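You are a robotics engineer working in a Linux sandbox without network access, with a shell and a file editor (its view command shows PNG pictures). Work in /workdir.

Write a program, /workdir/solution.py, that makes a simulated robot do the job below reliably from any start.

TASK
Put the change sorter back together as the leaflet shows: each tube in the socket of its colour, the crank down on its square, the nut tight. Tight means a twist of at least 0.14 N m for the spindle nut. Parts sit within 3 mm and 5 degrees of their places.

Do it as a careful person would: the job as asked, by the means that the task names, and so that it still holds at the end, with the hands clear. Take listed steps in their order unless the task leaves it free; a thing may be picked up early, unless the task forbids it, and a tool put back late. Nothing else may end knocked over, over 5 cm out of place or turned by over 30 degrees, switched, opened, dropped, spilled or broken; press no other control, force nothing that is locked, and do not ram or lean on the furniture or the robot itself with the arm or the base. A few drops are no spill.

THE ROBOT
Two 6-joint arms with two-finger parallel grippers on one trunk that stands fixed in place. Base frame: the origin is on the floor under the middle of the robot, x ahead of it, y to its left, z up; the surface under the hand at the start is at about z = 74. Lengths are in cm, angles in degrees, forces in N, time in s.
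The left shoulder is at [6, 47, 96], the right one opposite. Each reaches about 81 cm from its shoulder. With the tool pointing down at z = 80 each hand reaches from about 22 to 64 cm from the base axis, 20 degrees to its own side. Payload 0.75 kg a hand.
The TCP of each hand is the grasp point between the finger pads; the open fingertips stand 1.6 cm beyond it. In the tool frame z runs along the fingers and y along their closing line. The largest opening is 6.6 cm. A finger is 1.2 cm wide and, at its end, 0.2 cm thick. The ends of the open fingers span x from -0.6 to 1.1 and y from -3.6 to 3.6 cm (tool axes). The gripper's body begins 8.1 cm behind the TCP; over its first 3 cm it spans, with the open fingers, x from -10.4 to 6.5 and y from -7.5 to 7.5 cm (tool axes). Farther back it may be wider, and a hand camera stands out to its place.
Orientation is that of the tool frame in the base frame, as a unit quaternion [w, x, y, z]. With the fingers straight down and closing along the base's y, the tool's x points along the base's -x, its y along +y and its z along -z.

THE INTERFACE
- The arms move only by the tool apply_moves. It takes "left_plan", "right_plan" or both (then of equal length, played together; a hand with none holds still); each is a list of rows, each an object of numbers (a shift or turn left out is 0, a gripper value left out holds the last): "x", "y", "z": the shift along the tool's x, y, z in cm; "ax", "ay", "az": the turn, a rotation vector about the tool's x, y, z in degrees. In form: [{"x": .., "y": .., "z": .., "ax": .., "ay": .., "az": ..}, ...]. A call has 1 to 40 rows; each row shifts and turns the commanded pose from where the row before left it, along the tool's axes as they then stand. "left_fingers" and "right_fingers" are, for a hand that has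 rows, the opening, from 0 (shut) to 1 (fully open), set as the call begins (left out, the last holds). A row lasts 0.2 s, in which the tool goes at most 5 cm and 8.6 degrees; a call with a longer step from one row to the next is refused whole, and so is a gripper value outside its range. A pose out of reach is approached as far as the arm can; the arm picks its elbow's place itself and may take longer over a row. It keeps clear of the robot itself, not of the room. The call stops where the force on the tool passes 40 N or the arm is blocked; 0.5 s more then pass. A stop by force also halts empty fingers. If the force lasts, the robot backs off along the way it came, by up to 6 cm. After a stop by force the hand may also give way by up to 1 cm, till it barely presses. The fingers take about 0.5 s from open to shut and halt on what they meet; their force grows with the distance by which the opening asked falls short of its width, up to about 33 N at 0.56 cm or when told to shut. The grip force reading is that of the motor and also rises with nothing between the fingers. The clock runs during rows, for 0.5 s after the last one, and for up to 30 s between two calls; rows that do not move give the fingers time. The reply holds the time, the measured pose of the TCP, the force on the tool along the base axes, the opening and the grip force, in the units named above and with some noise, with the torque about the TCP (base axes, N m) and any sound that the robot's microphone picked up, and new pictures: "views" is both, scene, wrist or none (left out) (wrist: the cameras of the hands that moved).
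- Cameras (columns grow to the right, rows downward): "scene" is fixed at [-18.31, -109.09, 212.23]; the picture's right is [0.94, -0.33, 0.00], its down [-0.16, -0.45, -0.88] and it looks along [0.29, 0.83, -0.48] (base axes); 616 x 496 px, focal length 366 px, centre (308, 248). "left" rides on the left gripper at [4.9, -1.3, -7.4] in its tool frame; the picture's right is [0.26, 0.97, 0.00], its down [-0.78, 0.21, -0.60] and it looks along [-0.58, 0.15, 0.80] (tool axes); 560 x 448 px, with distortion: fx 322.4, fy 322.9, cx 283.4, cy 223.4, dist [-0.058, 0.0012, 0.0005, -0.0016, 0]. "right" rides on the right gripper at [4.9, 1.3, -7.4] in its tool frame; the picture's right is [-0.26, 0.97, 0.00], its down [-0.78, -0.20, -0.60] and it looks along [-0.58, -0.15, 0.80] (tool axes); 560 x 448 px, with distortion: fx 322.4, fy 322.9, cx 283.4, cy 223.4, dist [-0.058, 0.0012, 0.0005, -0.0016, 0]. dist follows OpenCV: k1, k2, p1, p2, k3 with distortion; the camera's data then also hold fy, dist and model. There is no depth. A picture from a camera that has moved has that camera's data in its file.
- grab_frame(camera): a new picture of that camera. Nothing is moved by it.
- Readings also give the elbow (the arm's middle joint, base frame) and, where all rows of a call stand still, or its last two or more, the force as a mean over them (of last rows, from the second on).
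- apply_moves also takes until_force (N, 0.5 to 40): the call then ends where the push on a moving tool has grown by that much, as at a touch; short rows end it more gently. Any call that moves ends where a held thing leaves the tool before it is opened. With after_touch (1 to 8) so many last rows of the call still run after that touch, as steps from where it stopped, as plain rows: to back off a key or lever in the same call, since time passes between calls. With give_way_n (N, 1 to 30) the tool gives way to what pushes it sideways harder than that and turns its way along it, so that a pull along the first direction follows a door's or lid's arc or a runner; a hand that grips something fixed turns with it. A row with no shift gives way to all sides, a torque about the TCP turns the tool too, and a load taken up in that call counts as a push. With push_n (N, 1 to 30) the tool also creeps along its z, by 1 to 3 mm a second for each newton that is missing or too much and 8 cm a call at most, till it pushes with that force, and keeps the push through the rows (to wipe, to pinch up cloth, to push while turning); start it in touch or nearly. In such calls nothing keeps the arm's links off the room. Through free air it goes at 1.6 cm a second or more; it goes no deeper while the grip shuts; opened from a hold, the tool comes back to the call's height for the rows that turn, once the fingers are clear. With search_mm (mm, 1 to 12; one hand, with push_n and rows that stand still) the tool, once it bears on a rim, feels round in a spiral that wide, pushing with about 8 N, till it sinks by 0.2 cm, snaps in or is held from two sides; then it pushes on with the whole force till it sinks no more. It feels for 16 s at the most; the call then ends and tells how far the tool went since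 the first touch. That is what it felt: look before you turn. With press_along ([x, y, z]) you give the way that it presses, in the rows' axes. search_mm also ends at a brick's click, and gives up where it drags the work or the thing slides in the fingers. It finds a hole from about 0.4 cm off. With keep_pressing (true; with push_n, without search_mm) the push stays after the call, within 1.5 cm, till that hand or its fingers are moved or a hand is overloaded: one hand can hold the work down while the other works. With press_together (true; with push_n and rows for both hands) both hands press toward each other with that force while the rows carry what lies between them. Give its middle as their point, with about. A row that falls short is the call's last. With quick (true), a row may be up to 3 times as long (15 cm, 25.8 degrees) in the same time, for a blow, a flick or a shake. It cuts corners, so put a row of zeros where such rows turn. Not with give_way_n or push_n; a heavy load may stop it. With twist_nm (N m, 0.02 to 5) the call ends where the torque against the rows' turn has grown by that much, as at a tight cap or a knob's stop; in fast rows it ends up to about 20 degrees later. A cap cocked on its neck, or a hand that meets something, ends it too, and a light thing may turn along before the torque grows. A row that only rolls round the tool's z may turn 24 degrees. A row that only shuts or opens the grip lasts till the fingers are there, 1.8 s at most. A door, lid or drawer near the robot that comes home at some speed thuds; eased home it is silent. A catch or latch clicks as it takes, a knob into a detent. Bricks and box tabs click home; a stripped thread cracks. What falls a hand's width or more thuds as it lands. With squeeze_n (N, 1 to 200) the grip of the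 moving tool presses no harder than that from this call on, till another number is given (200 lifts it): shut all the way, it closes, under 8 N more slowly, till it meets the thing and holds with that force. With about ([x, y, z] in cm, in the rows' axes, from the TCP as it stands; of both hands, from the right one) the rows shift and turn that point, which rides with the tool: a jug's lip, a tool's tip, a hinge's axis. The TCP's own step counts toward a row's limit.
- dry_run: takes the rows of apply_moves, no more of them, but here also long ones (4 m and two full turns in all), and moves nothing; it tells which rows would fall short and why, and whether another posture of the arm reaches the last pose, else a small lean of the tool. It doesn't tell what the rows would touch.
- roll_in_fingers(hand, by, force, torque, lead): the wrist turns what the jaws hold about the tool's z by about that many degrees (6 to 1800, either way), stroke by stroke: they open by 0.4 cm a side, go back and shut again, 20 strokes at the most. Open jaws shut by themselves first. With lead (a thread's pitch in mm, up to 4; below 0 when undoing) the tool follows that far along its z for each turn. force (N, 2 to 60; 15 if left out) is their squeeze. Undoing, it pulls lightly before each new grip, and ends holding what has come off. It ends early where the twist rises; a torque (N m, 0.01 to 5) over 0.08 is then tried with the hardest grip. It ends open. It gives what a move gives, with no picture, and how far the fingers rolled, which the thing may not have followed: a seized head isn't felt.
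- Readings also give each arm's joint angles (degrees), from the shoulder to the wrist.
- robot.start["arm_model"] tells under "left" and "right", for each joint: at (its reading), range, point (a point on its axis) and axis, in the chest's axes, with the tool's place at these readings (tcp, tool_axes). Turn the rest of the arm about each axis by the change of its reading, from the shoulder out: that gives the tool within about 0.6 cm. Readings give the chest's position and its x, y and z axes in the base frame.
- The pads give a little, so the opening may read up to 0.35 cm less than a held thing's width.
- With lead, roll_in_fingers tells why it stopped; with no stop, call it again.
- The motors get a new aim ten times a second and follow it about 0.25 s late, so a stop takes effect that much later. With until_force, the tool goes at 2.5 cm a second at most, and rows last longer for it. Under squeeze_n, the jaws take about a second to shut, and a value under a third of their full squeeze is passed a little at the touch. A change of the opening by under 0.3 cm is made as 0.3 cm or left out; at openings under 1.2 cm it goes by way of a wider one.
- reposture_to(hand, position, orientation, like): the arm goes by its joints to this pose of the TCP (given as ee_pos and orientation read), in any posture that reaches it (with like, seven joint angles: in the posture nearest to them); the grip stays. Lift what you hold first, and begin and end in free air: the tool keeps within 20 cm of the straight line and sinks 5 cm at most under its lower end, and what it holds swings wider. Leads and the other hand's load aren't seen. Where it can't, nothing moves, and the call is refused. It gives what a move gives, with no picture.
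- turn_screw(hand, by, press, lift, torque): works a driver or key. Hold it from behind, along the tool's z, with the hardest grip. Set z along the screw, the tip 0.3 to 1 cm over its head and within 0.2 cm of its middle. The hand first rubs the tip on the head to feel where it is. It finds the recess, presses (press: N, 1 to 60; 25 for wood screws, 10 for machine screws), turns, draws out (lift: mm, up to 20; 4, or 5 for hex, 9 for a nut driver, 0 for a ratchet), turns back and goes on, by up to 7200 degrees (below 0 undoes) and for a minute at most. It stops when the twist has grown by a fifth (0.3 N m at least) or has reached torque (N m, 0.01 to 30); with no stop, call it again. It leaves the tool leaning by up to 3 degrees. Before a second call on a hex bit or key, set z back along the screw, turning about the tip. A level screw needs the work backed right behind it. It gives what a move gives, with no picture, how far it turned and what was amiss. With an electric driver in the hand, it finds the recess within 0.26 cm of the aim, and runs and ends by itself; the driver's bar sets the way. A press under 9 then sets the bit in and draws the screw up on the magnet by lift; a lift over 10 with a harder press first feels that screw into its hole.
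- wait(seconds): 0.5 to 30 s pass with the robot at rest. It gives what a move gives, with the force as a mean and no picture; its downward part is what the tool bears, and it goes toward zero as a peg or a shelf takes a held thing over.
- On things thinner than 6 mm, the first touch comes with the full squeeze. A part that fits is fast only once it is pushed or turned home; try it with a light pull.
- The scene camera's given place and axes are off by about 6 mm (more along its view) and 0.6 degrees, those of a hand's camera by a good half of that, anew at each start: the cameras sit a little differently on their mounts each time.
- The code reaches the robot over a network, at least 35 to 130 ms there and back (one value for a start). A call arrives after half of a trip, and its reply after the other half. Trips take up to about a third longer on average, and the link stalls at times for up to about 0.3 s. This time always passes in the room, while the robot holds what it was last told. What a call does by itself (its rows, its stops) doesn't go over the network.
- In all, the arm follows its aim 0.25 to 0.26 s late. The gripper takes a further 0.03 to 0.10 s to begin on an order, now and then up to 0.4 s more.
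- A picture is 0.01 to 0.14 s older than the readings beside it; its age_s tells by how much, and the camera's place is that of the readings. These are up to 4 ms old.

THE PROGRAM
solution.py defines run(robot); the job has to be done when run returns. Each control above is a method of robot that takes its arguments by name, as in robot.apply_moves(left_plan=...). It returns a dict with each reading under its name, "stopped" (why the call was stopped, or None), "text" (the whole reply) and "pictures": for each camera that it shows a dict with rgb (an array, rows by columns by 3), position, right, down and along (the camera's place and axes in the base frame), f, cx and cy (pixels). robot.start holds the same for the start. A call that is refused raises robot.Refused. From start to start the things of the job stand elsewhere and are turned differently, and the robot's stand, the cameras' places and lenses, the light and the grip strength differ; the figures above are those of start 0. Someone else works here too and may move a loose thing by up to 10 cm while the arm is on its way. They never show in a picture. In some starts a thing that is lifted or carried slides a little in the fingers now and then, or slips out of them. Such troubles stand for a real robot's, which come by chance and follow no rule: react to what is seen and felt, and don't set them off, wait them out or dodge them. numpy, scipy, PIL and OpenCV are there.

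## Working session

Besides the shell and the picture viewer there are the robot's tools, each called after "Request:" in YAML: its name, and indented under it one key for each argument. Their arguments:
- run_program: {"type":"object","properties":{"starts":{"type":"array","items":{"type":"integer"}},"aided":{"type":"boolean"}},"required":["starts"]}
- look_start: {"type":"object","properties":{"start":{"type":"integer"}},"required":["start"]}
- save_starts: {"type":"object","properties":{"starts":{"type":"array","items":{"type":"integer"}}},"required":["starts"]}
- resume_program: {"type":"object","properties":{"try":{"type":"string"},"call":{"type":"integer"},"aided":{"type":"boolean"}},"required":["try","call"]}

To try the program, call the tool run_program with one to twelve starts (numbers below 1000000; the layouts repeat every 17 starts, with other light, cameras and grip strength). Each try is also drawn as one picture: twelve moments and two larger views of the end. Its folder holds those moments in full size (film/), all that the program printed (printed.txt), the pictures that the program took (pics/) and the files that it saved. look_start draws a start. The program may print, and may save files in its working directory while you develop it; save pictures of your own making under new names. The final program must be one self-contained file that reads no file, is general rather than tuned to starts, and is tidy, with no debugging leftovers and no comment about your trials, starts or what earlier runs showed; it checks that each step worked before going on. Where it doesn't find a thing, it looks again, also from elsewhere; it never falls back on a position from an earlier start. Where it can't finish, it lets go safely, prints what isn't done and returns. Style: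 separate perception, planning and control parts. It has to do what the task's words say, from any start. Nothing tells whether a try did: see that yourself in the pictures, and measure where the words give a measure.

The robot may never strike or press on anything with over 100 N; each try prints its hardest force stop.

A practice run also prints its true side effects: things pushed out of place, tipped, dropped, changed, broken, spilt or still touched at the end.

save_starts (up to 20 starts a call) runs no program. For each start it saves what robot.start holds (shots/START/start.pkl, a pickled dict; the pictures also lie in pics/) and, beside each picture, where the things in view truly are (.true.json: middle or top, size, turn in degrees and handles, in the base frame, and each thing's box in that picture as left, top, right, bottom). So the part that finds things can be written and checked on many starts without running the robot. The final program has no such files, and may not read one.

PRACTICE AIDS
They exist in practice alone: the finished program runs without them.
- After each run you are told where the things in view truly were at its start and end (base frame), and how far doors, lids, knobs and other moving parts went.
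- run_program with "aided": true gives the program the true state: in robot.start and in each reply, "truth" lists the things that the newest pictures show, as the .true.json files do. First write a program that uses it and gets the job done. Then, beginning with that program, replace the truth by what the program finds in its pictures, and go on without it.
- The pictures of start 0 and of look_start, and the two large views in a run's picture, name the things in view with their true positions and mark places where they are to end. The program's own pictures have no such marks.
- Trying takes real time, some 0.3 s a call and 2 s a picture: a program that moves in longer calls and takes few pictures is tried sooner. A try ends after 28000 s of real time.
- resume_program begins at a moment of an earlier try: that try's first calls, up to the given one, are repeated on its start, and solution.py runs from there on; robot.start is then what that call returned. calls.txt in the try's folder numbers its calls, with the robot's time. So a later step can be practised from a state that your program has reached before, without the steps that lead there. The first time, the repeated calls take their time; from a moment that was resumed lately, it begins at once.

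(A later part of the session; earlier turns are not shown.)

```bash
cd /workdir; cat src/d_world.py
```

```text
# =============================================================================
# Perception: where the hands and the parts truly are
# =============================================================================

TABLE_LEVEL = 74.0
WORK_AREA = np.array([[16, -56], [86, 62]])
TABLE_SPOTS = np.array([(x, y, 0) for x in np.arange(19, 83, 3.0) for y in np.arange(-52, 58, 3.0)])


def covariance(lengths, angles):
    """Covariance of a twist with these standard deviations."""
    return np.diag(np.r_[np.broadcast_to(lengths, 3), np.radians(np.broadcast_to(angles, 3))] ** 2)


def on_table(length, angle, pose=np.eye(4)):
    """Covariance of a part at this pose that may slide and turn on the table."""
    tilt = 0.05 if is_standing(pose) else 3
    carry = np.kron(np.eye(2), pose[:3, :3].T)
    return carry @ covariance((length, length, tilt / 20), (tilt, tilt, angle)) @ carry.T


def upright(pose):
    """The pose stood upright at z = 0."""
    return shift(*pose[:2, 3]) @ turn('z', yaw_of(pose))


def is_standing(pose):
    """Whether a part at this pose over the table stands on it as it should."""
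    return lean_of(pose) < 5 and abs(pose[2, 3]) < 0.2


class World:
    """A Kalman filter over the errors of both arms and the poses of the parts.

    Each pose is kept in the frame of its holder: the table, a hand or another part.
    """

    OFFSETS = np.array([1.3, 0.6, 0.6, 2.7, 2.2, 3.2])
    GIVE = np.array([0, 0.4, 0.6, 0.3, 0.3, 0])
    FLEX = np.array([0.1, 0.1, 0.12, 0.15, 0.15, 0.15])
    FLEX_TRAVEL = 40.0
    MODEL_ERROR = covariance(0.012, 0.12)
    TIP_ERROR = covariance((1.0, 1.0, 0.25), 90)       # how far the TCP is from where it is read

    def __init__(self, start):
        cameras = [hand + ' camera' for hand in HANDS]
        sizes = {**dict.fromkeys(HANDS, 18), **dict.fromkeys(['table', *cameras, *PARTS], 6)}
        ends = np.cumsum(list(sizes.values()))
        self.slots = {name: slice(end - size, end) for (name, size), end in zip(sizes.items(), ends)}
        self.spread = np.zeros((ends[-1],) * 2)
        self.linkages = {hand: Linkage(hand) for hand in HANDS}
        self.holders, self.poses, self.joints, self.openings = {}, {}, {}, {}
        self.put('table', None, shift(z=TABLE_LEVEL), covariance((0, 0, 0.3), 0))
        for hand, camera in zip(HANDS, cameras):
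            self.put(camera, hand, CAMERA_MOUNT[hand], covariance(0.25, 0.4))
            self.joints[hand] = read_joints(hand, start)
            self._block(hand)[:] = np.diag(np.r_[self.OFFSETS, self.GIVE, self.FLEX] ** 2)
            self.observe(None, hand, self.pose(hand), np.linalg.inv(self.TIP_ERROR))
        self.read(start)

    def _block(self, name):
        return self.spread[self.slots[name], self.slots[name]]

    def _map(self, name, rows):
        """Makes the errors of one name this linear function of all the errors."""
        change = np.eye(len(self.spread))
        change[self.slots[name]] = rows
        self.spread = change @ self.spread @ change.T

    def read(self, reply):
        """Takes in the readings of a reply."""
        for hand in HANDS:
            joints = read_joints(hand, reply)
            kept = np.exp(-np.abs(joints - self.joints[hand]).max() / self.FLEX_TRAVEL)
            self.linkages[hand].errors[2] *= kept
            self._map(hand, np.eye(len(self.spread))[self.slots[hand]] * np.repeat([1, 1, kept], 6)[:, None])
            self._block(hand)[12:, 12:] += np.diag(self.FLEX ** 2) * (1 - kept ** 2)
            self.joints[hand], self.openings[hand] = joints, reply[hand + '_gripper_width']

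    def locate(self, name):
        """A pose in the base frame, and the twist there that each of the errors gives it."""
        motion = np.zeros((6, len(self.spread)))
        if name is None:
            return np.eye(4), motion
        if name in HANDS:
            frames, pose = self.linkages[name].chain(self.joints[name])
            twists = joint_twists(frames)
            motion[:, self.slots[name]] = np.hstack([twists, twists * joint_loads(self.joints[name]), twists])
        else:
            holder, motion = self.locate(self.holders[name])
            pose = holder @ self.poses[name]
            motion[:, self.slots[name]] = adjoint(pose)
        return pose, motion

    def between(self, frame, name):
        """A pose in the frame of another, and the twist in its own axes that each error gives it."""
        (origin, origin_motion), (pose, motion) = self.locate(frame), self.locate(name)
        return inverse(origin) @ pose, adjoint(inverse(pose)) @ (motion - origin_motion)

    def pose(self, name, frame=None):
        return self.between(frame, name)[0]

    def doubt(self, name, frame=None):
        """Covariance of a pose in the frame of another."""
        motion = self.between(frame, name)[1]
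        return motion @ self.spread @ motion.T

    def knows(self, name):
        """Whether the place of a thing, and of all that holds it, is known."""
        return name is None or name in HANDS or (name in self.holders and self.knows(self.holders[name]))

    def parts(self):
        return [name for name in PARTS if self.knows(name)]

    def put(self, name, holder, pose, spread):
        self.holders[name], self.poses[name] = holder, pose
        self._map(name, 0)
        self._block(name)[:] = spread

    def forget(self, name):
        del self.holders[name], self.poses[name]

    def loosen(self, name, spread):
        self._block(name)[:] += spread

    def unsettle(self, share):
        """Doubts the arms' errors and the base's place anew, by this share of the doubt at the start."""
        for hand in HANDS:
            self._block(hand)[:6, :6] += np.diag(share * self.OFFSETS) ** 2
        self.loosen('table', covariance((0, 0, 0.3 * share), 0))
        self.loosen('base', on_table(share, 3 * share))

    def play(self, name, slide, give=0.0):
        """Covariance of how a held part slides and swings on the pads, and how they give."""
        carry = adjoint(inverse(self.poses[name]) @ shift(z=0.7))
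        return carry @ covariance((slide, give, slide), (10 * give, 25 * slide, 10 * give)) @ carry.T

    def hand_over(self, name, holder, spread):
        """Gives a part, where it is, to another holder."""
        self.poses[name], motion = self.between(holder, name)
        self.holders[name] = holder
        self._map(name, motion)
        self.loosen(name, spread)

    def observe(self, frame, name, pose, information, gradient=0):
        """Takes in what is known of a pose in the frame of another."""
        total, identity = np.zeros(len(self.spread)), np.eye(len(self.spread))
        for _ in range(3):
            estimate, motion = self.between(frame, name)
            pull = motion.T @ (gradient - information @ pose_twist(inverse(pose) @ estimate))
            damping = np.linalg.inv(identity + self.spread @ motion.T @ information @ motion)
            step = damping @ (self.spread @ pull - total)
            total += step
            for hand in HANDS:
                self.linkages[hand].errors += step[self.slots[hand]].reshape(3, 6)
            for body in self.poses:
                self.poses[body] = self.poses[body] @ twist_pose(step[self.slots[body]])
        spread = damping @ self.spread
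        self.spread = (spread + spread.T) / 2

    def take_in(self, hand, name, sighting, error=MODEL_ERROR):
        """Takes in a sighting by a hand's camera, which may be off by an error of this covariance."""
        share = np.linalg.inv(np.eye(6) + sighting.information @ error)
        self.observe(hand + ' camera', name, sighting.pose, share @ sighting.information, share @ sighting.gradient)

    def balls(self, hand):
        """Centres and radii of balls that cover an arm, without its fingers."""
        return self.linkages[hand].balls(self.joints[hand], BODY_BALLS)


def is_good(seen):
    return seen is not None and seen.edges > 0.42 and seen.colours > np.interp(seen.edges, [0.45, 0.6], [0.5, 0.25])


def is_bad(seen):
    if seen.shown < 0.55:
        return seen.shown > 0.3 and seen.edges < 0.25
    return seen.edges < 0.4 or (seen.edges < 0.55 and seen.colours < 0.25)


def worth_of(seen):
    return seen.edges * seen.colours * seen.shown ** 0.3


def bearing_error(shape, pose):
    """Covariance of a sighting of a body at this pose in a camera's frame, of which only the bearing is trusted."""
    middle, error = shift(*shape.centre), covariance(0.05, 3)
    sight = inverse(pose @ middle)[:3, 3]
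    error[:3, :3] += np.outer(sight, sight) * 0.03 ** 2
    return adjoint(middle) @ error @ adjoint(middle).T


def in_line_with(shape, pose, bodies):
    """Those of the bodies, in a camera's frame, that may hide some of a body at this pose."""
    middle, chosen = transform(pose, shape.centre[None])[0], []
    for body, place in bodies:
        centre = transform(place, body.centre[None])[0]
        nearest = middle * np.clip(centre @ middle / (middle @ middle), 0, 1)
        if np.linalg.norm(centre - nearest) < shape.radius + body.radius:
            chosen.append((body, place))
    return chosen


class Search:
    """Seeks a lost part in any pose, on the table or on other things, in pictures from different places."""

    # camera: its pose over the table; rays: to the patches of the part's key colour; areas: theirs, at 1 cm;
    # channels: how blue the bare table looks, the saturation and the brightness, each by a telling difference.
    View = namedtuple('View', 'picture camera rays areas channels')
    # host: what holds the part, if it has fallen into a seat, else the table.
    Fit = namedtuple('Fit', 'worth pose host sure')
    CAMERA_ERROR, GUESS_ERROR = covariance(0.12, 0.3), covariance(0.3, 4)

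    def __init__(self, world, name, random):
        self.world, self.part, self.random = world, PARTS[name], random
        self.seats = [SEATS[name], STAND_SEAT] if name == 'shield' else [SEATS[name]]
        self.origin = self.focus = transform(world.pose(name, 'table'), self.part.shape.centre[None])[0]
        self.views, self.bodies, self.leads = [], [], []
        rolls = range(0, 360 if self.part.symmetry == 360 else 181, 30)
        pitches = (0, -22, 22) if self.part.symmetry > 90 else (0,)
        self.turns = np.array([turn('z', yaw) @ turn('y', pitch) @ turn('x', roll)
                               for yaw, pitch, roll in product(range(0, 360, 20), pitches, rolls)])

    def likely_places(self, count):
        """Points over the table, round and under the focus, at which to look for the part."""
        return np.c_[self.random.normal(self.focus[:2], 4.5, (count, 2)),
                     self.random.uniform(1, self.focus[2] + 2, count)]

    def others(self, view, pose):
        """The known parts that may hide the lost one at this pose, in the camera's frame."""
        table = inverse(view.camera)
        return in_line_with(self.part.shape, table @ pose, [(shape, table @ place) for shape, place in self.bodies])

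    def room(self, points):
        """Least distance from the points to the table and to the known parts."""
        return min(points[:, 2].min(),
                   *(shape.distance(transform(inverse(pose), points)).min() for shape, pose in self.bodies))

    def view_of(self, picture):
        camera = self.world.pose(picture.hand + ' camera', 'table')
        bare = np.isinf(picture.cover).astype(np.uint8)
        for shape, pose in self.bodies:
            points = transform(inverse(camera) @ pose, shape.samples)
            if unit(points)[:, 2].max() > 0.55:
                cv2.fillConvexPoly(bare, cv2.convexHull(picture.lens.project(points).astype(np.int32)), 0)
        bare = cv2.erode(bare, np.ones((7, 7), np.uint8))
        middles, areas = (np.concatenate([column[:6] for column in columns]) for columns in
                          zip(picture.blobs(self.part.key[0]), picture.blobs(self.part.key[0], bare)))
        red, green, blue = cv2.split(cv2.GaussianBlur(picture.image, (0, 0), 1.5))
        channels = cv2.merge([np.where(bare, (blue - red) / (red + green + blue + 1e-3), np.nan) / 0.012,
                              picture.hsv[..., 1] / 0.06, np.log(picture.hsv[..., 2] + 0.02) / 0.5])
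        return self.View(picture, camera, unit(picture.lens.rays(middles)) @ camera[:3, :3].T,
                         areas / picture.lens.focal.prod(), channels)

    def seeds(self):
        """Points, with their covariances, at which the newest rays cross earlier ones; the likeliest first."""
        new, slack, crossings = self.views[0], self.part.key[2] + 0.2, []
        for old in self.views[1:]:
            eyes = np.array([new.camera[:3, 3], old.camera[:3, 3]])
            for i, j in product(range(len(new.rays)), range(len(old.rays))):
                rays = np.array([new.rays[i], old.rays[j]])
                across = np.eye(3) - rays[:, None] * rays[:, :, None]
                doubt = np.linalg.pinv(across.sum(0))
                point = doubt @ np.einsum('kij,kj->i', across, eyes)
                miss = np.linalg.norm(across[0] @ (point - eyes[0]))
                shares = np.array([new.areas[i], old.areas[j]]) * ((point - eyes) ** 2).sum(1) / self.part.patch
                if (rays[0] @ rays[1] < 0.98 and miss < 1.5 * slack and -2 < point[2] < 24 and shares.max() > 0.1
                        and (point[:2] > WORK_AREA[0] - 5).all() and (point[:2] < WORK_AREA[1] + 5).all()):
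                    cost = (miss / slack + np.abs(np.log(shares)).mean() + abs(self.room(point[None]) - 1.5) / 3
                            + np.linalg.norm((point - self.origin)[:2]) / 12)
                    crossings.append((cost, point, doubt * slack ** 2))
        seeds = []
        for _, point, doubt in sorted(crossings, key=lambda crossing: crossing[0]):
            if all(np.linalg.norm(point - other) > 2 * slack for other, _ in seeds):
                seeds.append((point, doubt))
        return seeds[:3]

    def marks_worth(self, view, pose):
        """How well a picture shows the marks of the part at this pose; below 0 if they are lacking."""
        lens, pose, worth = view.picture.lens, inverse(view.camera) @ pose, 0
        for channel, higher, lower, normals in self.part.marks:
            points = transform(pose, np.array([higher, lower]))
            shown = (((unit(inverse(pose)[:3, 3] - higher) * normals).sum(1) > 0.4)
                     & lens.sees(points, view.picture.cover).all(0))
            first, second = sample(view.channels, lens.project(points))[..., channel]
            worth += 0.3 * np.nansum(np.clip(first - second - 0.25, -1, 1)[shown]) / max(shown.sum(), 4)
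        return worth

    def guesses(self, point, doubt):
        """The poses about a seed, with their covariances, that best match the newest picture."""
        shape, key, view = self.part.shape, shift(*self.part.key[1]), self.views[0]
        poses = shift(*point) @ self.turns @ inverse(key)
        lowest = transform(poses, shape.samples)[..., 2].min(1)
< truncated lines 296-322 >
...home, pose)[0] < 0.5 and lean_of(pose) < 8), 'table')
        marked = marks > 0.08 or not self.part.marks or host != 'table'
        sure = (worths > 0.36).sum() >= 2 if marked else marks >= 0 and (worths > 0.55).sum() >= 3
        self.log.append((marks, sightings))
        return self.Fit(marks + sum(map(worth_of, sightings)) + 0.03 * pose[2, 2], pose, host,
                        sure and not any(map(is_bad, sightings)))

    def add(self, picture):
        """Takes in a picture; returns the fit of the part, once it is sure."""
        world = self.world
        self.bodies = [(PARTS[name].shape, world.pose(name, 'table')) for name in world.parts()]
        self.views = [self.view_of(picture), *self.views[:2]]
        homes = {seat.host: world.pose(seat.host, 'table') @ seat.pose for seat in self.seats if world.knows(seat.host)}
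        guesses = [(pose, self.GUESS_ERROR) for pose in (*homes.values(), *self.leads)]
        guesses += [guess for seed in self.seeds() for guess in self.guesses(*seed)]
        self.log = []
        fits = [self.refine(*guess, homes) for guess in guesses]
        self.log = list(zip(fits, self.log))
        fits = [fit for fit in sorted(fits, key=lambda fit: -fit.worth)
                if fit.worth > 0.4 and abs(self.room(transform(fit.pose, self.part.shape.edges[:, :3]))) < 0.5]
        self.leads, self.focus = [fit.pose for fit in fits[:3]], self.origin
        if fits and fits[0].worth > self.random.uniform(0.2, 0.8):
            self.focus = transform(fits[0].pose, self.part.shape.centre[None])[0]
        return fits[0] if fits and fits[0].sure else None


class Vision:
    """Finds the parts in the hand cameras' pictures and keeps the world up to date."""

    ROUGH_LOOKS = 7

    def __init__(self, world, start):
        self.world = world
        self.lenses = {hand: Lens(start['pictures'][hand]) for hand in HANDS}
        self.greys = {hand: [] for hand in HANDS}
        self.misses = dict.fromkeys(PARTS, 0)
        self.last_poses = {'base': shift(45, 0, TABLE_LEVEL)}
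        self.searches = {}
        self.fitted = {}        # the parts that are done, with the poses on the base in which they were left
        self.first_looks = []
        self.rough = True       # whether the cameras may still be so far off that an outline is easily mistaken
        self.random = np.random.default_rng(0)
        world.put('shield', 'stand', STAND_SEAT.pose, covariance((0.3, 0.05, 0.03), (2, 0.3, 0.5)))
        self.log = []

    def develop(self, hand, data):
        """The picture that a hand's camera has just taken, by the table's colour in its first ones."""
        lens, rgb, greys, cover = self.lenses[hand], data['rgb'], self.greys[hand], self.cover(hand)
        if len(greys) < 5:
            spots = transform(self.world.pose('table', hand + ' camera'), TABLE_SPOTS[TABLE_SPOTS[:, 0] < 68])
            spots = spots[lens.sees(spots, cover) & (np.linalg.norm(spots, axis=1) > 25)]
            if len(spots) > 35:
                greys.append(np.median(sample(cv2.blur(rgb, (5, 5)), lens.project(spots)[None])[0], 0))
        return Picture(hand, lens, rgb, np.median(greys or rgb[np.isinf(cover)], 0), cover)

    def cover(self, hand):
        """Depth of the robot at each pixel of a hand's camera."""
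        world, camera = self.world, hand + ' camera'
        centres, radii = world.balls(OTHER_HAND[hand])
        return self.lenses[hand].cover([(world.pose(each, camera), world.openings[each]) for each in HANDS], 3,
                                       zip(transform(inverse(world.pose(camera)), centres), radii))

    def calibrate(self, picture):
        """Finds how the camera sits on its hand from the empty fingers."""
        world, hand = self.world, picture.hand
        fingers, expected = Fingers(world.openings[hand]), world.pose(hand, hand + ' camera')
        spread = world.doubt(hand, hand + ' camera') + World.MODEL_ERROR
        picture.cover = np.full_like(picture.cover, np.inf)
        pose, _ = seek_outline(fingers, expected, spread, picture, (), self.random)
        sighting = fit_outline(fingers, pose, expected, spread, picture, (), (12, 6, 3))
        if sighting and sighting.edges > 0.5:
            world.take_in(hand, hand, sighting)
        picture.cover = self.cover(hand)

    def others(self, picture, name, pose):
        """The parts that may hide some of a part at this pose, in the camera's frame."""
        world = self.world
        places = {other: world.pose(other, picture.hand + ' camera') for other in world.parts() if other != name}
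        places.update({other: pose @ world.poses[other] for other in world.poses if world.holders[other] == name})
        return in_line_with(PARTS[name].shape, pose, [(PARTS[other].shape, place) for other, place in places.items()])

    def sight(self, picture, name, slack=0, turned=0):
        """Fits a known part to the picture, near where it is thought to be or turned so far from there."""
        camera, shape = picture.hand + ' camera', PARTS[name].shape
        expected = self.world.pose(name, camera) @ turn('z', turned)
        spread = self.world.doubt(name, camera) + 4 * World.MODEL_ERROR + slack
        others = self.others(picture, name, expected)
        pose, score = seek_outline(shape, expected, spread, picture, others, self.random)
        return fit_outline(shape, pose, expected, spread, picture, others) if np.isfinite(score) else None

    def take_in(self, picture, name, seen):
        error = bearing_error(PARTS[name].shape, seen.pose) if self.rough else World.MODEL_ERROR
        self.world.take_in(picture.hand, name, seen, error)

    def track(self, picture, name):
        """Follows a part; tells if it is where it should be, or None if the picture cannot tell."""
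        world = self.world
        if np.linalg.norm(world.pose(name, picture.hand + ' camera')[:3, 3]) > 62:
            return None
        seen = self.sight(picture, name)
        if seen is None or seen.shown < 0.12:
            return None
        if name not in self.fitted and (seen.edges < 0.58 or not is_good(seen)):
            holder = world.holders[name]
            slack = (world.play(name, 0.3, 0.03) if holder in HANDS else
                     on_table(0.8, 6, world.poses[name]) if holder == 'table' else covariance(0.35, 5))
            loose = self.sight(picture, name, slack)
            if is_good(loose) and loose.shown > 0.3 and loose.edges > seen.edges + 0.09:
                world.loosen(name, slack)
                seen = loose
        if name == 'crank' and name in self.fitted and is_bad(seen):
            seen = self.find_turned_crank(picture) or seen
        self.log.append((picture.hand, name, seen))
        if is_good(seen):
            self.take_in(picture, name, seen)
            return True
        return False if is_bad(seen) else None

    def find_turned_crank(self, picture):
        """Seeks the crank all round the spindle, and turns the disc to suit; returns its sighting, if it is sure."""
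        world, slack = self.world, covariance(0, (0, 0, 6))
        sightings = [self.sight(picture, 'crank', slack, angle) for angle in range(0, 360, 12)]
        seen = max(filter(is_good, sightings), key=worth_of, default=None)
        if seen is None or seen.shown < 0.3 or seen.edges < 0.52 or seen.colours < 0.7:
            return None
        angle = yaw_of(world.pose(picture.hand + ' camera', 'crank') @ seen.pose)
        note('crank found', angle, seen.shown, seen.edges, seen.colours)
        world.poses['disc'] = world.poses['disc'] @ turn('z', angle)
        world.loosen('disc', slack)
        return seen

    def find_square(self, picture):
        """Finds how the disc is turned on the spindle, by its square; tells if the picture leaves no doubt."""
        world, camera = self.world, picture.hand + ' camera'
        pose, spread = world.pose('disc', camera), world.doubt('disc', camera) + covariance(0.06, (0.3, 0.3, 2))
        others = self.others(picture, 'disc', pose)
        sightings = [fit_outline(HUB_SQUARE, guess, guess, spread, picture, others)
                     for guess in pose @ turn('z', np.arange(-45, 45, 6))]
        turns = [(seen.edges, yaw_of(inverse(pose) @ seen.pose)) for seen in sightings if seen and seen.shown > 0.6]
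        edges, angle = max(turns, default=(0, 0))
        note('square', picture.hand, edges, angle, max([e for e, a in turns if abs(wrap(a - angle, 90)) > 7], default=0))
        if edges < 0.5 or any(other > edges - 0.12 for other, yaw in turns if abs(wrap(yaw - angle, 90)) > 7):
            return False
        world.poses['disc'] = world.poses['disc'] @ turn('z', angle)
        return True

    def seeds(self, picture, name, level):
        """Places at this level over the table, not yet taken, at which the picture shows a part's key colour."""
        world, colour = self.world, PARTS[name].key[0]
        camera = world.pose(picture.hand + ' camera', 'table')
        middles, areas = picture.blobs(colour)
        rays = picture.lens.rays(middles) @ camera[:3, :3].T
        depths = (level - camera[2, 3]) / np.minimum(rays[:, 2], -1e-3)
        places = camera[:3, 3] + depths[:, None] * rays
        shares = areas * (depths / picture.lens.focal[0]) ** 2 / PARTS[name].patch
        usable = ((depths < 70) & (shares > 0.15) & (shares < 3.5)
                  & ((places[:, :2] > WORK_AREA[0]) & (places[:, :2] < WORK_AREA[1])).all(1))
        for other in world.parts():
            if other != name:
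                local, shape = transform(world.pose('table', other), places), PARTS[other].shape
                usable &= ((local < shape.low - 0.3) | (local > shape.high + 0.3))[:, :2].any(1)
        return places[usable][:4]

    def guesses(self, picture, name):
        """Poses on the table near which a part may stand; one that was lost may not have moved."""
        part, key = PARTS[name], np.array(PARTS[name].key[1])
        for place, yaw in product(self.seeds(picture, name, key[2]), range(0, part.symmetry, 20)):
            yield shift(*place) @ turn('z', yaw) @ shift(*-key)
        if name in self.last_poses:
            yield upright(self.last_poses[name])

    def discover(self, picture, name):
        """The best sighting of a part anywhere on the table."""
        part, camera = PARTS[name], picture.hand + ' camera'
        table, table_doubt = self.world.pose('table', camera), self.world.doubt('table', camera)
        key, slack, guesses = shift(*part.key[1]), part.key[2], []
        for guess in self.guesses(picture, name):
            carry, ray = adjoint(inverse(guess)), unit(inverse(table @ guess @ key)[:3, 3])
            free = carry @ table_doubt @ carry.T + on_table(30, 9, guess)
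            across = (np.eye(3) - np.outer(ray, ray)) @ adjoint(inverse(key))[:3] / slack
            spread = np.linalg.inv(np.linalg.inv(free) + across.T @ across)
            others = self.others(picture, name, table @ guess)
            guesses.append((*seek_outline(part.shape, table @ guess, spread, picture, others, self.random),
                            spread, others))
        sightings = []
        for pose, _, spread, others in sorted(guesses, key=lambda guess: -guess[1])[:3]:
            pose, _ = seek_outline(part.shape, pose, spread / 3, picture, others, self.random)
            sightings.append(fit_outline(part.shape, pose, pose, spread, picture, others))
        return max(filter(None, sightings), key=worth_of, default=None)

    def find(self, picture, name):
        """Seeks a part anywhere on the table; tells if it was found."""
        world, seen = self.world, self.discover(picture, name)
        shown, colours = (0.4, 0.5) if name == 'base' else (0.8, 0.7)
        if not is_good(seen) or seen.shown < shown or seen.colours < colours:
            return False
        world.put(name, 'table', upright(world.pose(picture.hand + ' camera', 'table') @ seen.pose), on_table(20, 30))
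        self.take_in(picture, name, seen)
        return True

    def retrieve(self, picture, name):
        """Goes on with the search for a lost part; tells if it was found."""
        fit = self.searches[name].add(picture)
        if fit:
            if fit.host == 'table' and is_standing(fit.pose):
                self.world.put(name, 'table', upright(fit.pose), on_table(0.3, 3))
            else:
                self.world.put(name, fit.host, self.world.pose('table', fit.host) @ fit.pose, covariance(0.2, 2.5))
            del self.searches[name]
            note('found', name, fit.host, fit.pose[:3, 3], 'z', fit.pose[:3, 2], 'yaw', yaw_of(fit.pose), fit.worth)
        return bool(fit)

    def lose(self, name):
        """Forgets where a part is; one that can be picked up may have come to lie in any pose."""
        note('lose', name)
        world = self.world
        poses = {each: world.pose(each) for each in world.parts()}
        if name in SEATS:
            self.searches[name] = Search(world, name, self.random)
        world.forget(name)
        self.last_poses.update({each: pose for each, pose in poses.items() if not world.knows(each)})
        self.misses[name] = 0

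    def update(self, pictures):
        """Follows the known parts and seeks the missing ones; returns the names of those seen."""
        world, verdicts = self.world, {}
        for picture in pictures:
            for name in PARTS:
                if world.knows(name):
                    verdicts.setdefault(name, []).append(self.track(picture, name))
                elif name not in (*world.poses, *self.searches) and (name == 'base' or world.knows('base')):
                    verdicts.setdefault(name, []).append(self.find(picture, name) or None)
            for name in list(self.searches) if world.knows('base') else ():
                verdicts.setdefault(name, []).append(self.retrieve(picture, name) or None)
        if 'rail' in self.fitted and any(verdicts.get('rail', ())):
            for name in ('base', *TUBES):       # the rail shows where these are, which it largely hides
                verdicts[name].append(True)
        for name, verdict in verdicts.items():
            self.misses[name] = 0 if any(verdict) else self.misses[name] + verdict.count(False)
        return {name for name, verdict in verdicts.items() if any(verdict)}

    def get_bearings(self, reply, pictures):
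        """Reads the pictures of one of the first looks; after the last, all of them again and in full trust."""
        for picture in pictures:
            self.calibrate(picture)
        self.first_looks.append((reply, [picture.hand for picture in pictures]))
        seen = self.update(pictures)
        if len(self.first_looks) == self.ROUGH_LOOKS:
            self.rough, self.misses = False, dict.fromkeys(PARTS, 0)
            for reply, hands in self.first_looks:
                self.world.read(reply)
                seen = self.update([self.develop(hand, reply['pictures'][hand]) for hand in hands])
        return seen
```

```bash
cd /workdir; cat src/g_workbench.py src/d_perception.py
```

```text
# =============================================================================
# Control: both arms, with their cameras, among the parts
# =============================================================================

class Workbench:
    """Looks, and moves either hand clear of everything that is known to be on the table."""

    LEAFLET = Shape(9, Box((70, 100), (-60, 18), (0, 27), GLASS))
    SURVEY_VIEWS = 36

    def __init__(self, robot):
        self.robot = robot
        self.world = World(robot.start)
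        self.vision = Vision(self.world, robot.start)
        self.arms = {hand: Arm(robot, hand, self.world.read) for hand in HANDS}
        self.random = np.random.default_rng(1)
        self.pictures = []
        self.front = -np.inf    # the least x to which the table is known to reach
        self.wary = True        # whether to keep above wherever a missing part might stand

    def held(self, hand):
        return [name for name in self.world.parts() if self.world.holders[name] == hand]

    def missing(self):
        return [name for name in PARTS if not self.world.knows(name)]

    def obstacles(self, hand=None, without=(), ahead=()):
        """What may be in the way of a hand, with the postures ahead of the other; with no hand, the things alone."""
        world, table = self.world, self.world.pose('table')
        bodies = [(PARTS[name].shape, world.pose(name)) for name in world.parts()
                  if name not in without and world.holders[name] != hand]
        bodies += [(self.LEAFLET, table), (PLINTH, np.eye(4))]
        if self.missing() and self.wary:
            height = max(PARTS[name].shape.high[2] for name in self.missing()) + 0.5
            bodies.append((Shape(9, Box((17, 95), (-70, 70), (0, height), GLASS)), table))
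            bodies += [(Shape(9, Box(*zip(PARTS[name].shape.low, PARTS[name].shape.high), GLASS)), pose)
                       for name, pose in self.vision.last_poses.items() if name in self.missing()]
        balls = None
        if hand:
            other = OTHER_HAND[hand]
            postures = np.vstack([world.joints[other], *ahead])
            centres, radii = world.linkages[other].balls(postures, hand_balls(world.openings[other], coarse=True))
            balls = np.concatenate(centres), np.tile(radii, len(postures))
        return Obstacles(table[2, 3], bodies, balls, self.front)

    def carried(self, hand, opening=None):
        """Balls, in the tool's axes, that cover a hand and what it holds."""
        balls = [hand_balls(max(opening or 0, self.world.openings[hand]))]
        for name in self.held(hand):
            points = transform(self.world.pose(name, hand), PARTS[name].shape.samples)
            balls.append(np.c_[points, np.full(len(points), 0.2)])
        return np.vstack(balls)

    def look(self, *hands):
        """Takes and reads pictures; returns the names of the parts that were seen."""
        reply = self.robot.apply_moves(views='wrist', **{hand + '_plan': [{}] for hand in hands})
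        for arm in self.arms.values():
            arm.note(reply)
        for name in self.held('left') + self.held('right'):
            self.world.loosen(name, self.world.play(name, 0.04))
        self.pictures = [self.vision.develop(hand, reply['pictures'][hand]) for hand in hands]
        if self.vision.rough:
            return self.vision.get_bearings(reply, self.pictures)
        return self.vision.update(self.pictures)

    def make_way(self, hand, postures):
        """Sends the other arm to rest if it is near any of these postures."""
        if self.crowded(hand, postures):
            self.rest(OTHER_HAND[hand])

    def crowded(self, hand, joints):
        other_arm = Obstacles(0, [], self.obstacles(hand).balls)
        return other_arm.arm_clearance(self.world.linkages[hand], joints, self.carried(hand)).min() < 1.0

    def travel(self, hand, goal, opening=None, yield_way=True):
        """Takes an arm round the obstacles to these joint angles; tells if there was a way."""
        arm, linkage = self.arms[hand], self.world.linkages[hand]
        route = None
        if not self.crowded(hand, goal):
            route = plan_route(linkage, arm.joints, goal, self.carried(hand, opening), self.obstacles(hand))
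        if route is None:
            return yield_way and self.rest(OTHER_HAND[hand]) and self.travel(hand, goal, opening, False)
        path = []
        for leg, (first, second) in enumerate(zip([arm.joints, *route], route)):
            if np.abs(second - first).max() > 0.01:
                line = linkage.line(first, second, 2.2 if leg in (0, len(route) - 1) else 4.2, 7.4)
                path += [(first + line[0]) / 2, *line[:-1], (np.vstack([first, line])[-2] + second) / 2, second]
        fingers = {} if opening is None or self.held(hand) else {hand + '_fingers': opening / FULL_OPENING}
        arm.follow(path or [goal], **fingers)
        return True

    def rest(self, hand):
        return self.travel(hand, resting_joints(self.world.linkages[hand]), yield_way=False)

    def line_to(self, hand, pose, step):
        """Joint angles that take a tool straight to a pose."""
        start = self.world.pose(hand)
        twist = pose_twist(inverse(start) @ pose)
        count = int(np.max(np.divide(gap(start, pose), [step, 3 * step]))) + 1
        return self.reach(hand, np.array([start @ twist_pose(twist * (i + 1) / count) for i in range(count)]))

    def reach(self, hand, tools, tolerance=0.4):
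        """Joint angles that bring a tool this near to each of the poses."""
        linkage = self.world.linkages[hand]
        path = np.clip(linkage.solve(tools, JOINT_LOW[2]), JOINT_LOW - 4, JOINT_HIGH + 1)
        if np.linalg.norm((linkage.tool(path) - tools)[..., :3, 3], axis=-1).max() > tolerance:
            raise Trouble(f'the {hand} hand cannot reach far enough')
        return path

    def back_off(self, hand):
        """Draws a hand back along its fingers, or as nearly so as it can."""
        tools = self.world.pose(hand) @ shift(z=-np.arange(1, APPROACH + 0.1))
        self.arms[hand].follow(self.reach(hand, tools, np.inf))

    def glide(self, hand, pose, step=1.5, **options):
        self.arms[hand].follow(self.line_to(hand, pose, step), **options)

    def settle(self, hand, pose, tolerance, point=(0, 0, 0), tries=3):
        """Glides to a pose, and corrects until a point of the tool is near enough its place."""
        for _ in range(tries):
            self.glide(hand, pose)
            if gap(pose @ shift(*point), self.world.pose(hand) @ shift(*point))[0] < tolerance:
                break

    def view(self, hand, points, weights, style, across=None, opening=FULL_OPENING, ahead=()):
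        """Brings a hand's camera to where it sees the points; tells if it got there."""
        here = self.arms[hand].joints
        views = plan_view(self.world.linkages[hand], here, self.vision.lenses[hand],
                          points, weights, style, self.obstacles(hand, ahead=ahead), self.random, across)
        return any(np.allclose(joints, here) or self.travel(hand, joints, opening, False) for joints in views)

    def points_on(self, name, count):
        points = transform(self.world.pose(name), PARTS[name].shape.samples)
        return points[::len(points) // count + 1]

    def inspect(self, hand, name, style=CLOSE_VIEW):
        """Looks closely at a part; tells if it was seen."""
        points = self.points_on(name, 80)
        return self.view(hand, points, np.ones(len(points)), style) and name in self.look(hand)

    def coverage(self, picture, spots):
        """How well, from 0 to 1, a picture would show a part that stood on each of the spots."""
        camera = self.world.pose(picture.hand + ' camera')
        local = transform(inverse(camera), np.array([spots, spots + [0, 0, 5]]))
        ranges = np.linalg.norm(local[0], axis=1)
        return (picture.lens.sees(local, picture.cover, 25).all(0) * np.minimum(45 / ranges, 1) ** 2
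                * (camera[2, 3] - spots[:, 2] > 0.66 * ranges) * ~self.obstacles().hides(spots, camera[:3, 3]))

    def lose_missed(self):
        """Gives up the places of parts that are no longer seen there; of a holder before what it holds."""
        world, vision = self.world, self.vision
        for name in world.parts():
            if (world.knows(name) and vision.misses[name] >= 2 and name not in vision.fitted
                    and world.holders[name] not in HANDS):
                vision.lose(name)

    def survey(self):
        """Looks over the table from changing places until every part on it is accounted for."""
        spots = TABLE_SPOTS + [0, 0, TABLE_LEVEL + 1.5]
        spots = spots[self.LEAFLET.distance(TABLE_SPOTS) > 0]
        coverage = np.zeros(len(spots))
        for count in range(self.SURVEY_VIEWS):
            self.lose_missed()
            if not (self.vision.rough or self.missing()):
                return
            points, weights, style, across = spots, 0.3 ** coverage, SURVEY_VIEW, None
            for name, pose in self.vision.last_poses.items():
                if name in self.missing():
                    weights = np.where(np.linalg.norm(spots[:, :2] - pose[:2, 3], axis=1) < 14,
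                                       13 * 0.3 ** coverage, weights)
            for search in list(self.vision.searches.values())[:count % 9 < 6 and self.world.knows('base')]:
                points = transform(self.world.pose('table'), search.likely_places(200))
                weights, style = np.ones(len(points)), SEARCH_VIEW
                across = self.world.pose(self.pictures[0].hand + ' camera')[:3, 3]
            shares = {hand: weights * np.interp(points[:, 1] * SIDE[hand], [-16, 0], [1e-6, 1]) for hand in HANDS}
            if count % 3 == 0:
                hand = max(HANDS, key=lambda hand: shares[hand].sum() / (5 if self.held(hand) else 1))
                self.rest(OTHER_HAND[hand])
            self.view(hand, points, shares[hand], style, across, FULL_OPENING - 1.2 * (count % 2))
            self.look(hand)
            coverage += self.coverage(self.pictures[0], spots)
            if points is spots:
                coverage += 0.15 * shares[hand] / shares[hand].max()
        raise Defeat('not found: ' + ', '.join(self.missing()))


# =============================================================================
# Perception: pictures, and outlines fitted to them
# =============================================================================

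# Spans of hue (degrees), saturation and brightness, against the table as grey of brightness 1.
COLOUR_SPANS = {TEAL: ((120, 185), (0.08, 0.5), (0.12, 1.2)),
                GREEN: ((100, 145), (0.13, 1.0), (0.12, 1.4)),
                RED: ((-12, 12), (0.25, 1.0), (0.15, 2.2)),
                BLUE: ((206, 258), (0.2, 1.0), (0.1, 1.6)),
                ORANGE: ((14, 28), (0.38, 1.0), (0.18, 2.2)),
                YELLOW: ((43, 58), (0.28, 1.0), (0.45, 2.4)),
                CREAM: ((32, 60), (0.09, 0.32), (0.45, 1.9)),
                BLACK: ((-60, 300), (0.0, 0.3), (0.0, 0.58)),
                BRASS: ((34, 60), (0.34, 1.0), (0.3, 2.4)),
                WOOD: ((26, 35), (0.27, 0.62), (0.5, 1.8))}

# The visible points of an outline: in the body's axes, and in the picture with their normals.
Trace = namedtuple('Trace', 'points pixels normals weights colours shown')
# pose: the body in the camera's frame; information and gradient: what the picture tells about
# a twist of it; shown: the share of the outline in view; edges, colours: the shares that match.
Sighting = namedtuple('Sighting', 'pose information gradient shown edges colours')


class Lens:
    """Projection of a hand camera."""

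    def __init__(self, data):
        self.focal = np.array([data['f'], data.get('fy', data['f'])])
        self.centre = np.array([data['cx'], data['cy']])
        self.distortion = np.array(data.get('dist', np.zeros(5)), float)
        self.size = np.array(data['rgb'].shape[1::-1])

    def project(self, points):
        x, y = np.moveaxis(points[..., :2] / np.maximum(points[..., 2:], 0.3), -1, 0)
        k1, k2, p1, p2, k3 = self.distortion
        r = np.minimum(x * x + y * y, 2.5)
        gain = 1 + r * (k1 + r * (k2 + r * k3))
        bent = np.stack([x * gain + 2 * p1 * x * y + p2 * (r + 2 * x * x),
                         y * gain + 2 * p2 * x * y + p1 * (r + 2 * y * y)], -1)
        return bent * self.focal + self.centre

    def rays(self, pixels):
        if not len(pixels):
            return np.zeros((0, 3))
        matrix = np.r_[np.c_[np.diag(self.focal), self.centre], [[0, 0, 1]]]
        flat = cv2.undistortPoints(np.reshape(pixels, (-1, 1, 2)).astype(float), matrix, self.distortion)
        return np.c_[flat[:, 0], np.ones(len(flat))]

    def sees(self, points, cover, border=4):
        """Which of the points, in the camera's axes, are in the picture and before its cover."""
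        pixels = self.project(points)
        inside = (points[..., 2] > 2) & ((pixels > border) & (pixels < self.size - 1 - border)).all(-1)
        columns, rows = np.moveaxis(np.where(inside[..., None], pixels, 0).astype(int), -1, 0)
        return inside & (points[..., 2] < cover[rows, columns])

    def cover(self, hands, margin, balls=()):
        """Depth of the robot at each pixel, from its hands (pose, opening) and balls (centre, radius)."""
        patches = []
        for tool, opening in hands:
            for finger in transform(tool, finger_corners(opening, np.linspace(1.62, -7.3, 15))):
                patches += list(np.concatenate([finger[1:], finger[:-1]], 1))
        circle = turn('z', np.arange(0, 360, 30))[:, :2, 0]
        for centre, radius in balls:
            across = unit(np.cross(centre, [0, 1, 0]))
            patches.append(centre + radius * circle @ [across, np.cross(unit(centre), across)])
        patches = [points for points in patches if unit(points)[:, 2].max() > 0.55]
        depth = np.full(self.size[::-1], np.inf, np.float32)
        for points in sorted(patches, key=lambda points: -points[:, 2].mean()):
            cv2.fillConvexPoly(depth, cv2.convexHull(self.project(points).astype(np.int32)),
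                               points[:, 2].mean())
        return cv2.erode(depth, np.ones((2 * margin + 1,) * 2, np.uint8))


def sample(image, pixels):
    return cv2.remap(image, pixels.astype(np.float32), None, cv2.INTER_LINEAR,
                     borderMode=cv2.BORDER_REPLICATE)


def slopes(image):
    return [cv2.Sobel(image, cv2.CV_32F, *order, scale=1 / 8) for order in ((1, 0), (0, 1))]


def edge_worth(slope, level):
    """How surely, from 0 to 1, a slope of colour at this brightness is an edge."""
    contrast = (slope / (0.02 + 0.05 * level)) ** 2
    return contrast / (contrast + 2)


class Picture:
    """A hand camera's picture, scaled to the table's colour."""

    def __init__(self, hand, lens, rgb, white, cover):
        self.hand, self.lens, self.cover = hand, lens, cover
        self.image = cv2.GaussianBlur(rgb / white, (0, 0), 0.6).astype(np.float32)
        across, down = slopes(self.image)
        xx, xy, yy = (cv2.transform(a * b, np.ones((1, 3))) for a, b in
                      ((across, across), (across, down), (down, down)))
        worth = edge_worth(np.sqrt(xx + yy), cv2.cvtColor(self.image, cv2.COLOR_RGB2GRAY)) / (xx + yy + 1e-9)
        # Twice an edge's direction, as a vector, so that crossing edges cancel out.
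        self.edge_field = cv2.GaussianBlur(cv2.merge([(xx - yy) * worth, 2 * xy * worth]), (0, 0), 1.5)
        self.hsv = cv2.cvtColor(cv2.GaussianBlur(self.image, (0, 0), 0.7), cv2.COLOR_RGB2HSV)
        self.hsv[..., 0] = (self.hsv[..., 0] + 60) % 360 - 60
        self._masks, self._borders = {}, {}

    def mask(self, colour):
        if colour not in self._masks:
            low, high = np.array(COLOUR_SPANS[colour], float).T
            self._masks[colour] = (cv2.inRange(self.hsv, low, high) > 0).astype(np.float32)
        return self._masks[colour]

    def border_field(self, colour):
        """Vectors that point out of the patches of a colour, about 1 long at their borders."""
        if colour not in self._borders:
            self._borders[colour] = -6.0 * cv2.merge(slopes(cv2.GaussianBlur(self.mask(colour), (0, 0), 2.5)))
        return self._borders[colour]

    def blobs(self, colour, within=1):
        """Middles and areas of the patches of a colour, largest first."""
        mask = (self.mask(colour) * np.isinf(self.cover) * within).astype(np.uint8)
        mask = cv2.morphologyEx(mask, cv2.MORPH_CLOSE, np.ones((3, 3), np.uint8))
        _, _, stats, middles = cv2.connectedComponentsWithStats(mask)
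        order = [i for i in 1 + np.argsort(-stats[1:, 4]) if stats[i, 4] >= 25]
        return middles[order], stats[order, 4]


def trace(shape, pose, picture, others=()):
    """The outline of a body at a pose in the camera's frame, less what the other bodies hide."""
    lens, eye = picture.lens, inverse(pose)[:3, 3]
    outline = shape.outline(eye)
    seen = np.flatnonzero(~shape.hides(outline.probes, eye))
    whole = len(seen)
    seen = seen[lens.sees(transform(pose, outline.points[seen]), picture.cover)]
    for other, other_pose in others:
        local = transform(inverse(other_pose) @ pose, np.vstack([outline.probes[seen], eye]))
        seen = seen[~other.hides(local[:-1], local[-1])]
    points, tangents, outward, rim, colours, _ = (column[seen] for column in outline)
    placed = transform(pose, points)
    pixels = lens.project(placed)
    along, out = (100 * (lens.project(transform(pose, points + 0.01 * way)) - pixels)
                  for way in (tangents, outward))
    normals = unit(along) @ [[0, 1], [-1, 0]]
    normals *= np.where((out * normals).sum(1, keepdims=True) < 0, -1, 1)
    kept = np.linalg.norm(along, axis=1) * placed[:, 2] > 0.25 * lens.focal[0]
    weights = np.where(rim, 1.0, 0.4) * np.where(colours == GLASS, 0.3, 1.0)
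    columns = points, pixels, normals, weights, np.where(rim, colours, ANY)
    return Trace(*(column[kept] for column in columns), len(seen) / max(whole, 1))


def pixel_slopes(lens, pose, points):
    """How the pixels of a body's points move with a twist of its pose (n x 2 x 6)."""
    placed = transform(pose, points)
    pixels = lens.project(placed)
    shifts = np.stack([1e3 * (lens.project(placed + 1e-3 * axis) - pixels) for axis in pose[:3, :3].T], -1)
    return np.concatenate([shifts, np.cross(points[:, None], shifts)], -1)


def seek_outline(shape, pose, spread, picture, others, random):
    """The pose, within its covariance, whose outline lies best on the picture; and its score."""
    found = trace(shape, pose, picture, others)
    if len(found.points) < 8:
        return pose, -np.inf
    points, pixels, normals, weights, colours = (column[::len(found.points) // 110 + 1] for column in found[:5])
    motion = pixel_slopes(picture.lens, pose, points)
    doubled = np.c_[normals[:, 0] ** 2 - normals[:, 1] ** 2, 2 * normals.prod(1)]
    root = np.linalg.cholesky(spread)
    best, width = np.zeros(6), 1.3 * np.eye(6)
    for count in (900, 300, 200, 200):
        draws = np.vstack([best, best + random.standard_normal((count, 6)) @ width.T])
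        moved = pixels + (draws @ (motion @ root).reshape(-1, 6).T).reshape(len(draws), -1, 2)
        match = np.einsum('kni,ni->kn', sample(picture.edge_field, moved), doubled)
        for colour in set(colours) & set(COLOUR_SPANS):
            chosen = colours == colour
            match[:, chosen] += np.einsum('kni,ni->kn', sample(picture.border_field(colour), moved[:, chosen]),
                                          normals[chosen])
        scores = match @ weights / weights.sum() - 0.004 * (draws ** 2).sum(1)
        order = np.argsort(-scores)
        best, leaders = draws[order[0]], draws[order[:24]]
        width = np.linalg.cholesky(0.6 * np.cov(leaders.T) + 0.05 * width @ width.T)
    return pose @ twist_pose(root @ best), scores.max() * found.shown ** 0.5


def edge_candidates(picture, found, reach):
    """Offsets and worths of the edges that cross each point's normal."""
    steps = np.arange(-reach - 1, reach + 1.01, 0.5)
    lines = found.pixels[:, None] + steps[:, None] * found.normals[:, None]
    sideways = (found.normals @ [[0, 1], [-1, 0]])[:, None]
    profile = sum(sample(picture.image, lines + aside * sideways) for aside in (-1.2, 0, 1.2)) / 3
    slope = np.linalg.norm(profile[:, 2:] - profile[:, :-2], axis=2)
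    before, here, after = slope[:, :-2], slope[:, 1:-1], slope[:, 2:]
    fine = np.clip(0.25 * (before - after) / np.minimum(before - 2 * here + after, -1e-9), -0.3, 0.3)
    peaks = (here >= before) & (here > after)
    return steps[2:-2] + fine, peaks * edge_worth(here, profile[:, 2:-2].mean(2))


def fit_outline(shape, pose, expected, spread, picture, others, reaches=(6, 3)):
    """Draws a pose onto the picture's edges, held to the expected one by its covariance."""
    prior = np.linalg.inv(spread)
    for reach in reaches:
        found = trace(shape, pose, picture, others)
        if len(found.points) < 8:
            return None
        offsets, worths = edge_candidates(picture, found, reach)
        motion = np.einsum('ni,nij->nj', found.normals, pixel_slopes(picture.lens, pose, found.points))
        strain, step = pose_twist(inverse(expected) @ pose), np.zeros(6)
        rows = np.arange(len(motion))
        for scale in np.repeat(np.maximum(reach * np.array([0.5, 0.35, 0.25, 0.2]), 0.6), 2):
            misses = offsets - (motion @ step)[:, None]
            chosen = (worths / (1 + (misses / scale) ** 2)).argmax(1)
            miss, worth = misses[rows, chosen], found.weights * worths[rows, chosen]
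            weighted = motion.T * worth / (1 + (miss / scale) ** 2) ** 2 / max(1, scale ** 2)
            information = weighted @ motion
            step += np.linalg.solve(information + prior, weighted @ miss - prior @ (strain + step))
        pose = pose @ twist_pose(step)
    inside = found.pixels + ((motion @ step - 2.0)[:, None] * found.normals)
    matches = [sample(picture.mask(colour), inside[None, found.colours == colour])[0]
               for colour in set(found.colours) & set(COLOUR_SPANS)]
    return Sighting(pose, information, prior @ (strain + step), found.shown,
                    (worth / (1 + miss ** 2)).sum() / found.weights.sum(),
                    np.concatenate(matches).mean() if matches else 0.6)


class Fingers:
    """The edges by which a hand's own camera sees its fingers."""

    # Two ends, measured from the pad, the span between them that is used, and the way out.
    EDGES = [((0.735, 0.146, 1.626), (1.769, 2.475, -3.5), (0.03, 0.65, 16), (1, 1, 0)),
             ((0.735, 0, 1.626), (-0.259, 0, 1.597), (0.2, 0.8, 6), (0, -1, 0.2)),
             ((-0.259, 0, 1.597), (-2.448, 0.609, -4.5), (0.04, 0.8, 16), (0, -1, 0))]

    def __init__(self, opening):
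        self.rows = []
        for (first, last, span, outward), side in product(self.EDGES, ([1, 1, 1], [1, -1, 1])):
            way = np.subtract(last, first)
            self.rows += [np.array([np.add(first, [0, opening / 2, 0]) + share * way, unit(way), outward]) * side
                          for share in np.linspace(*span)]

    def outline(self, eye):
        points, tangents, outward = np.swapaxes(self.rows, 0, 1)
        return Outline(points, tangents, outward, np.ones(len(points), bool), np.full(len(points), BLACK), points)

    def hides(self, points, eye):
        return np.zeros(len(points), bool)
```

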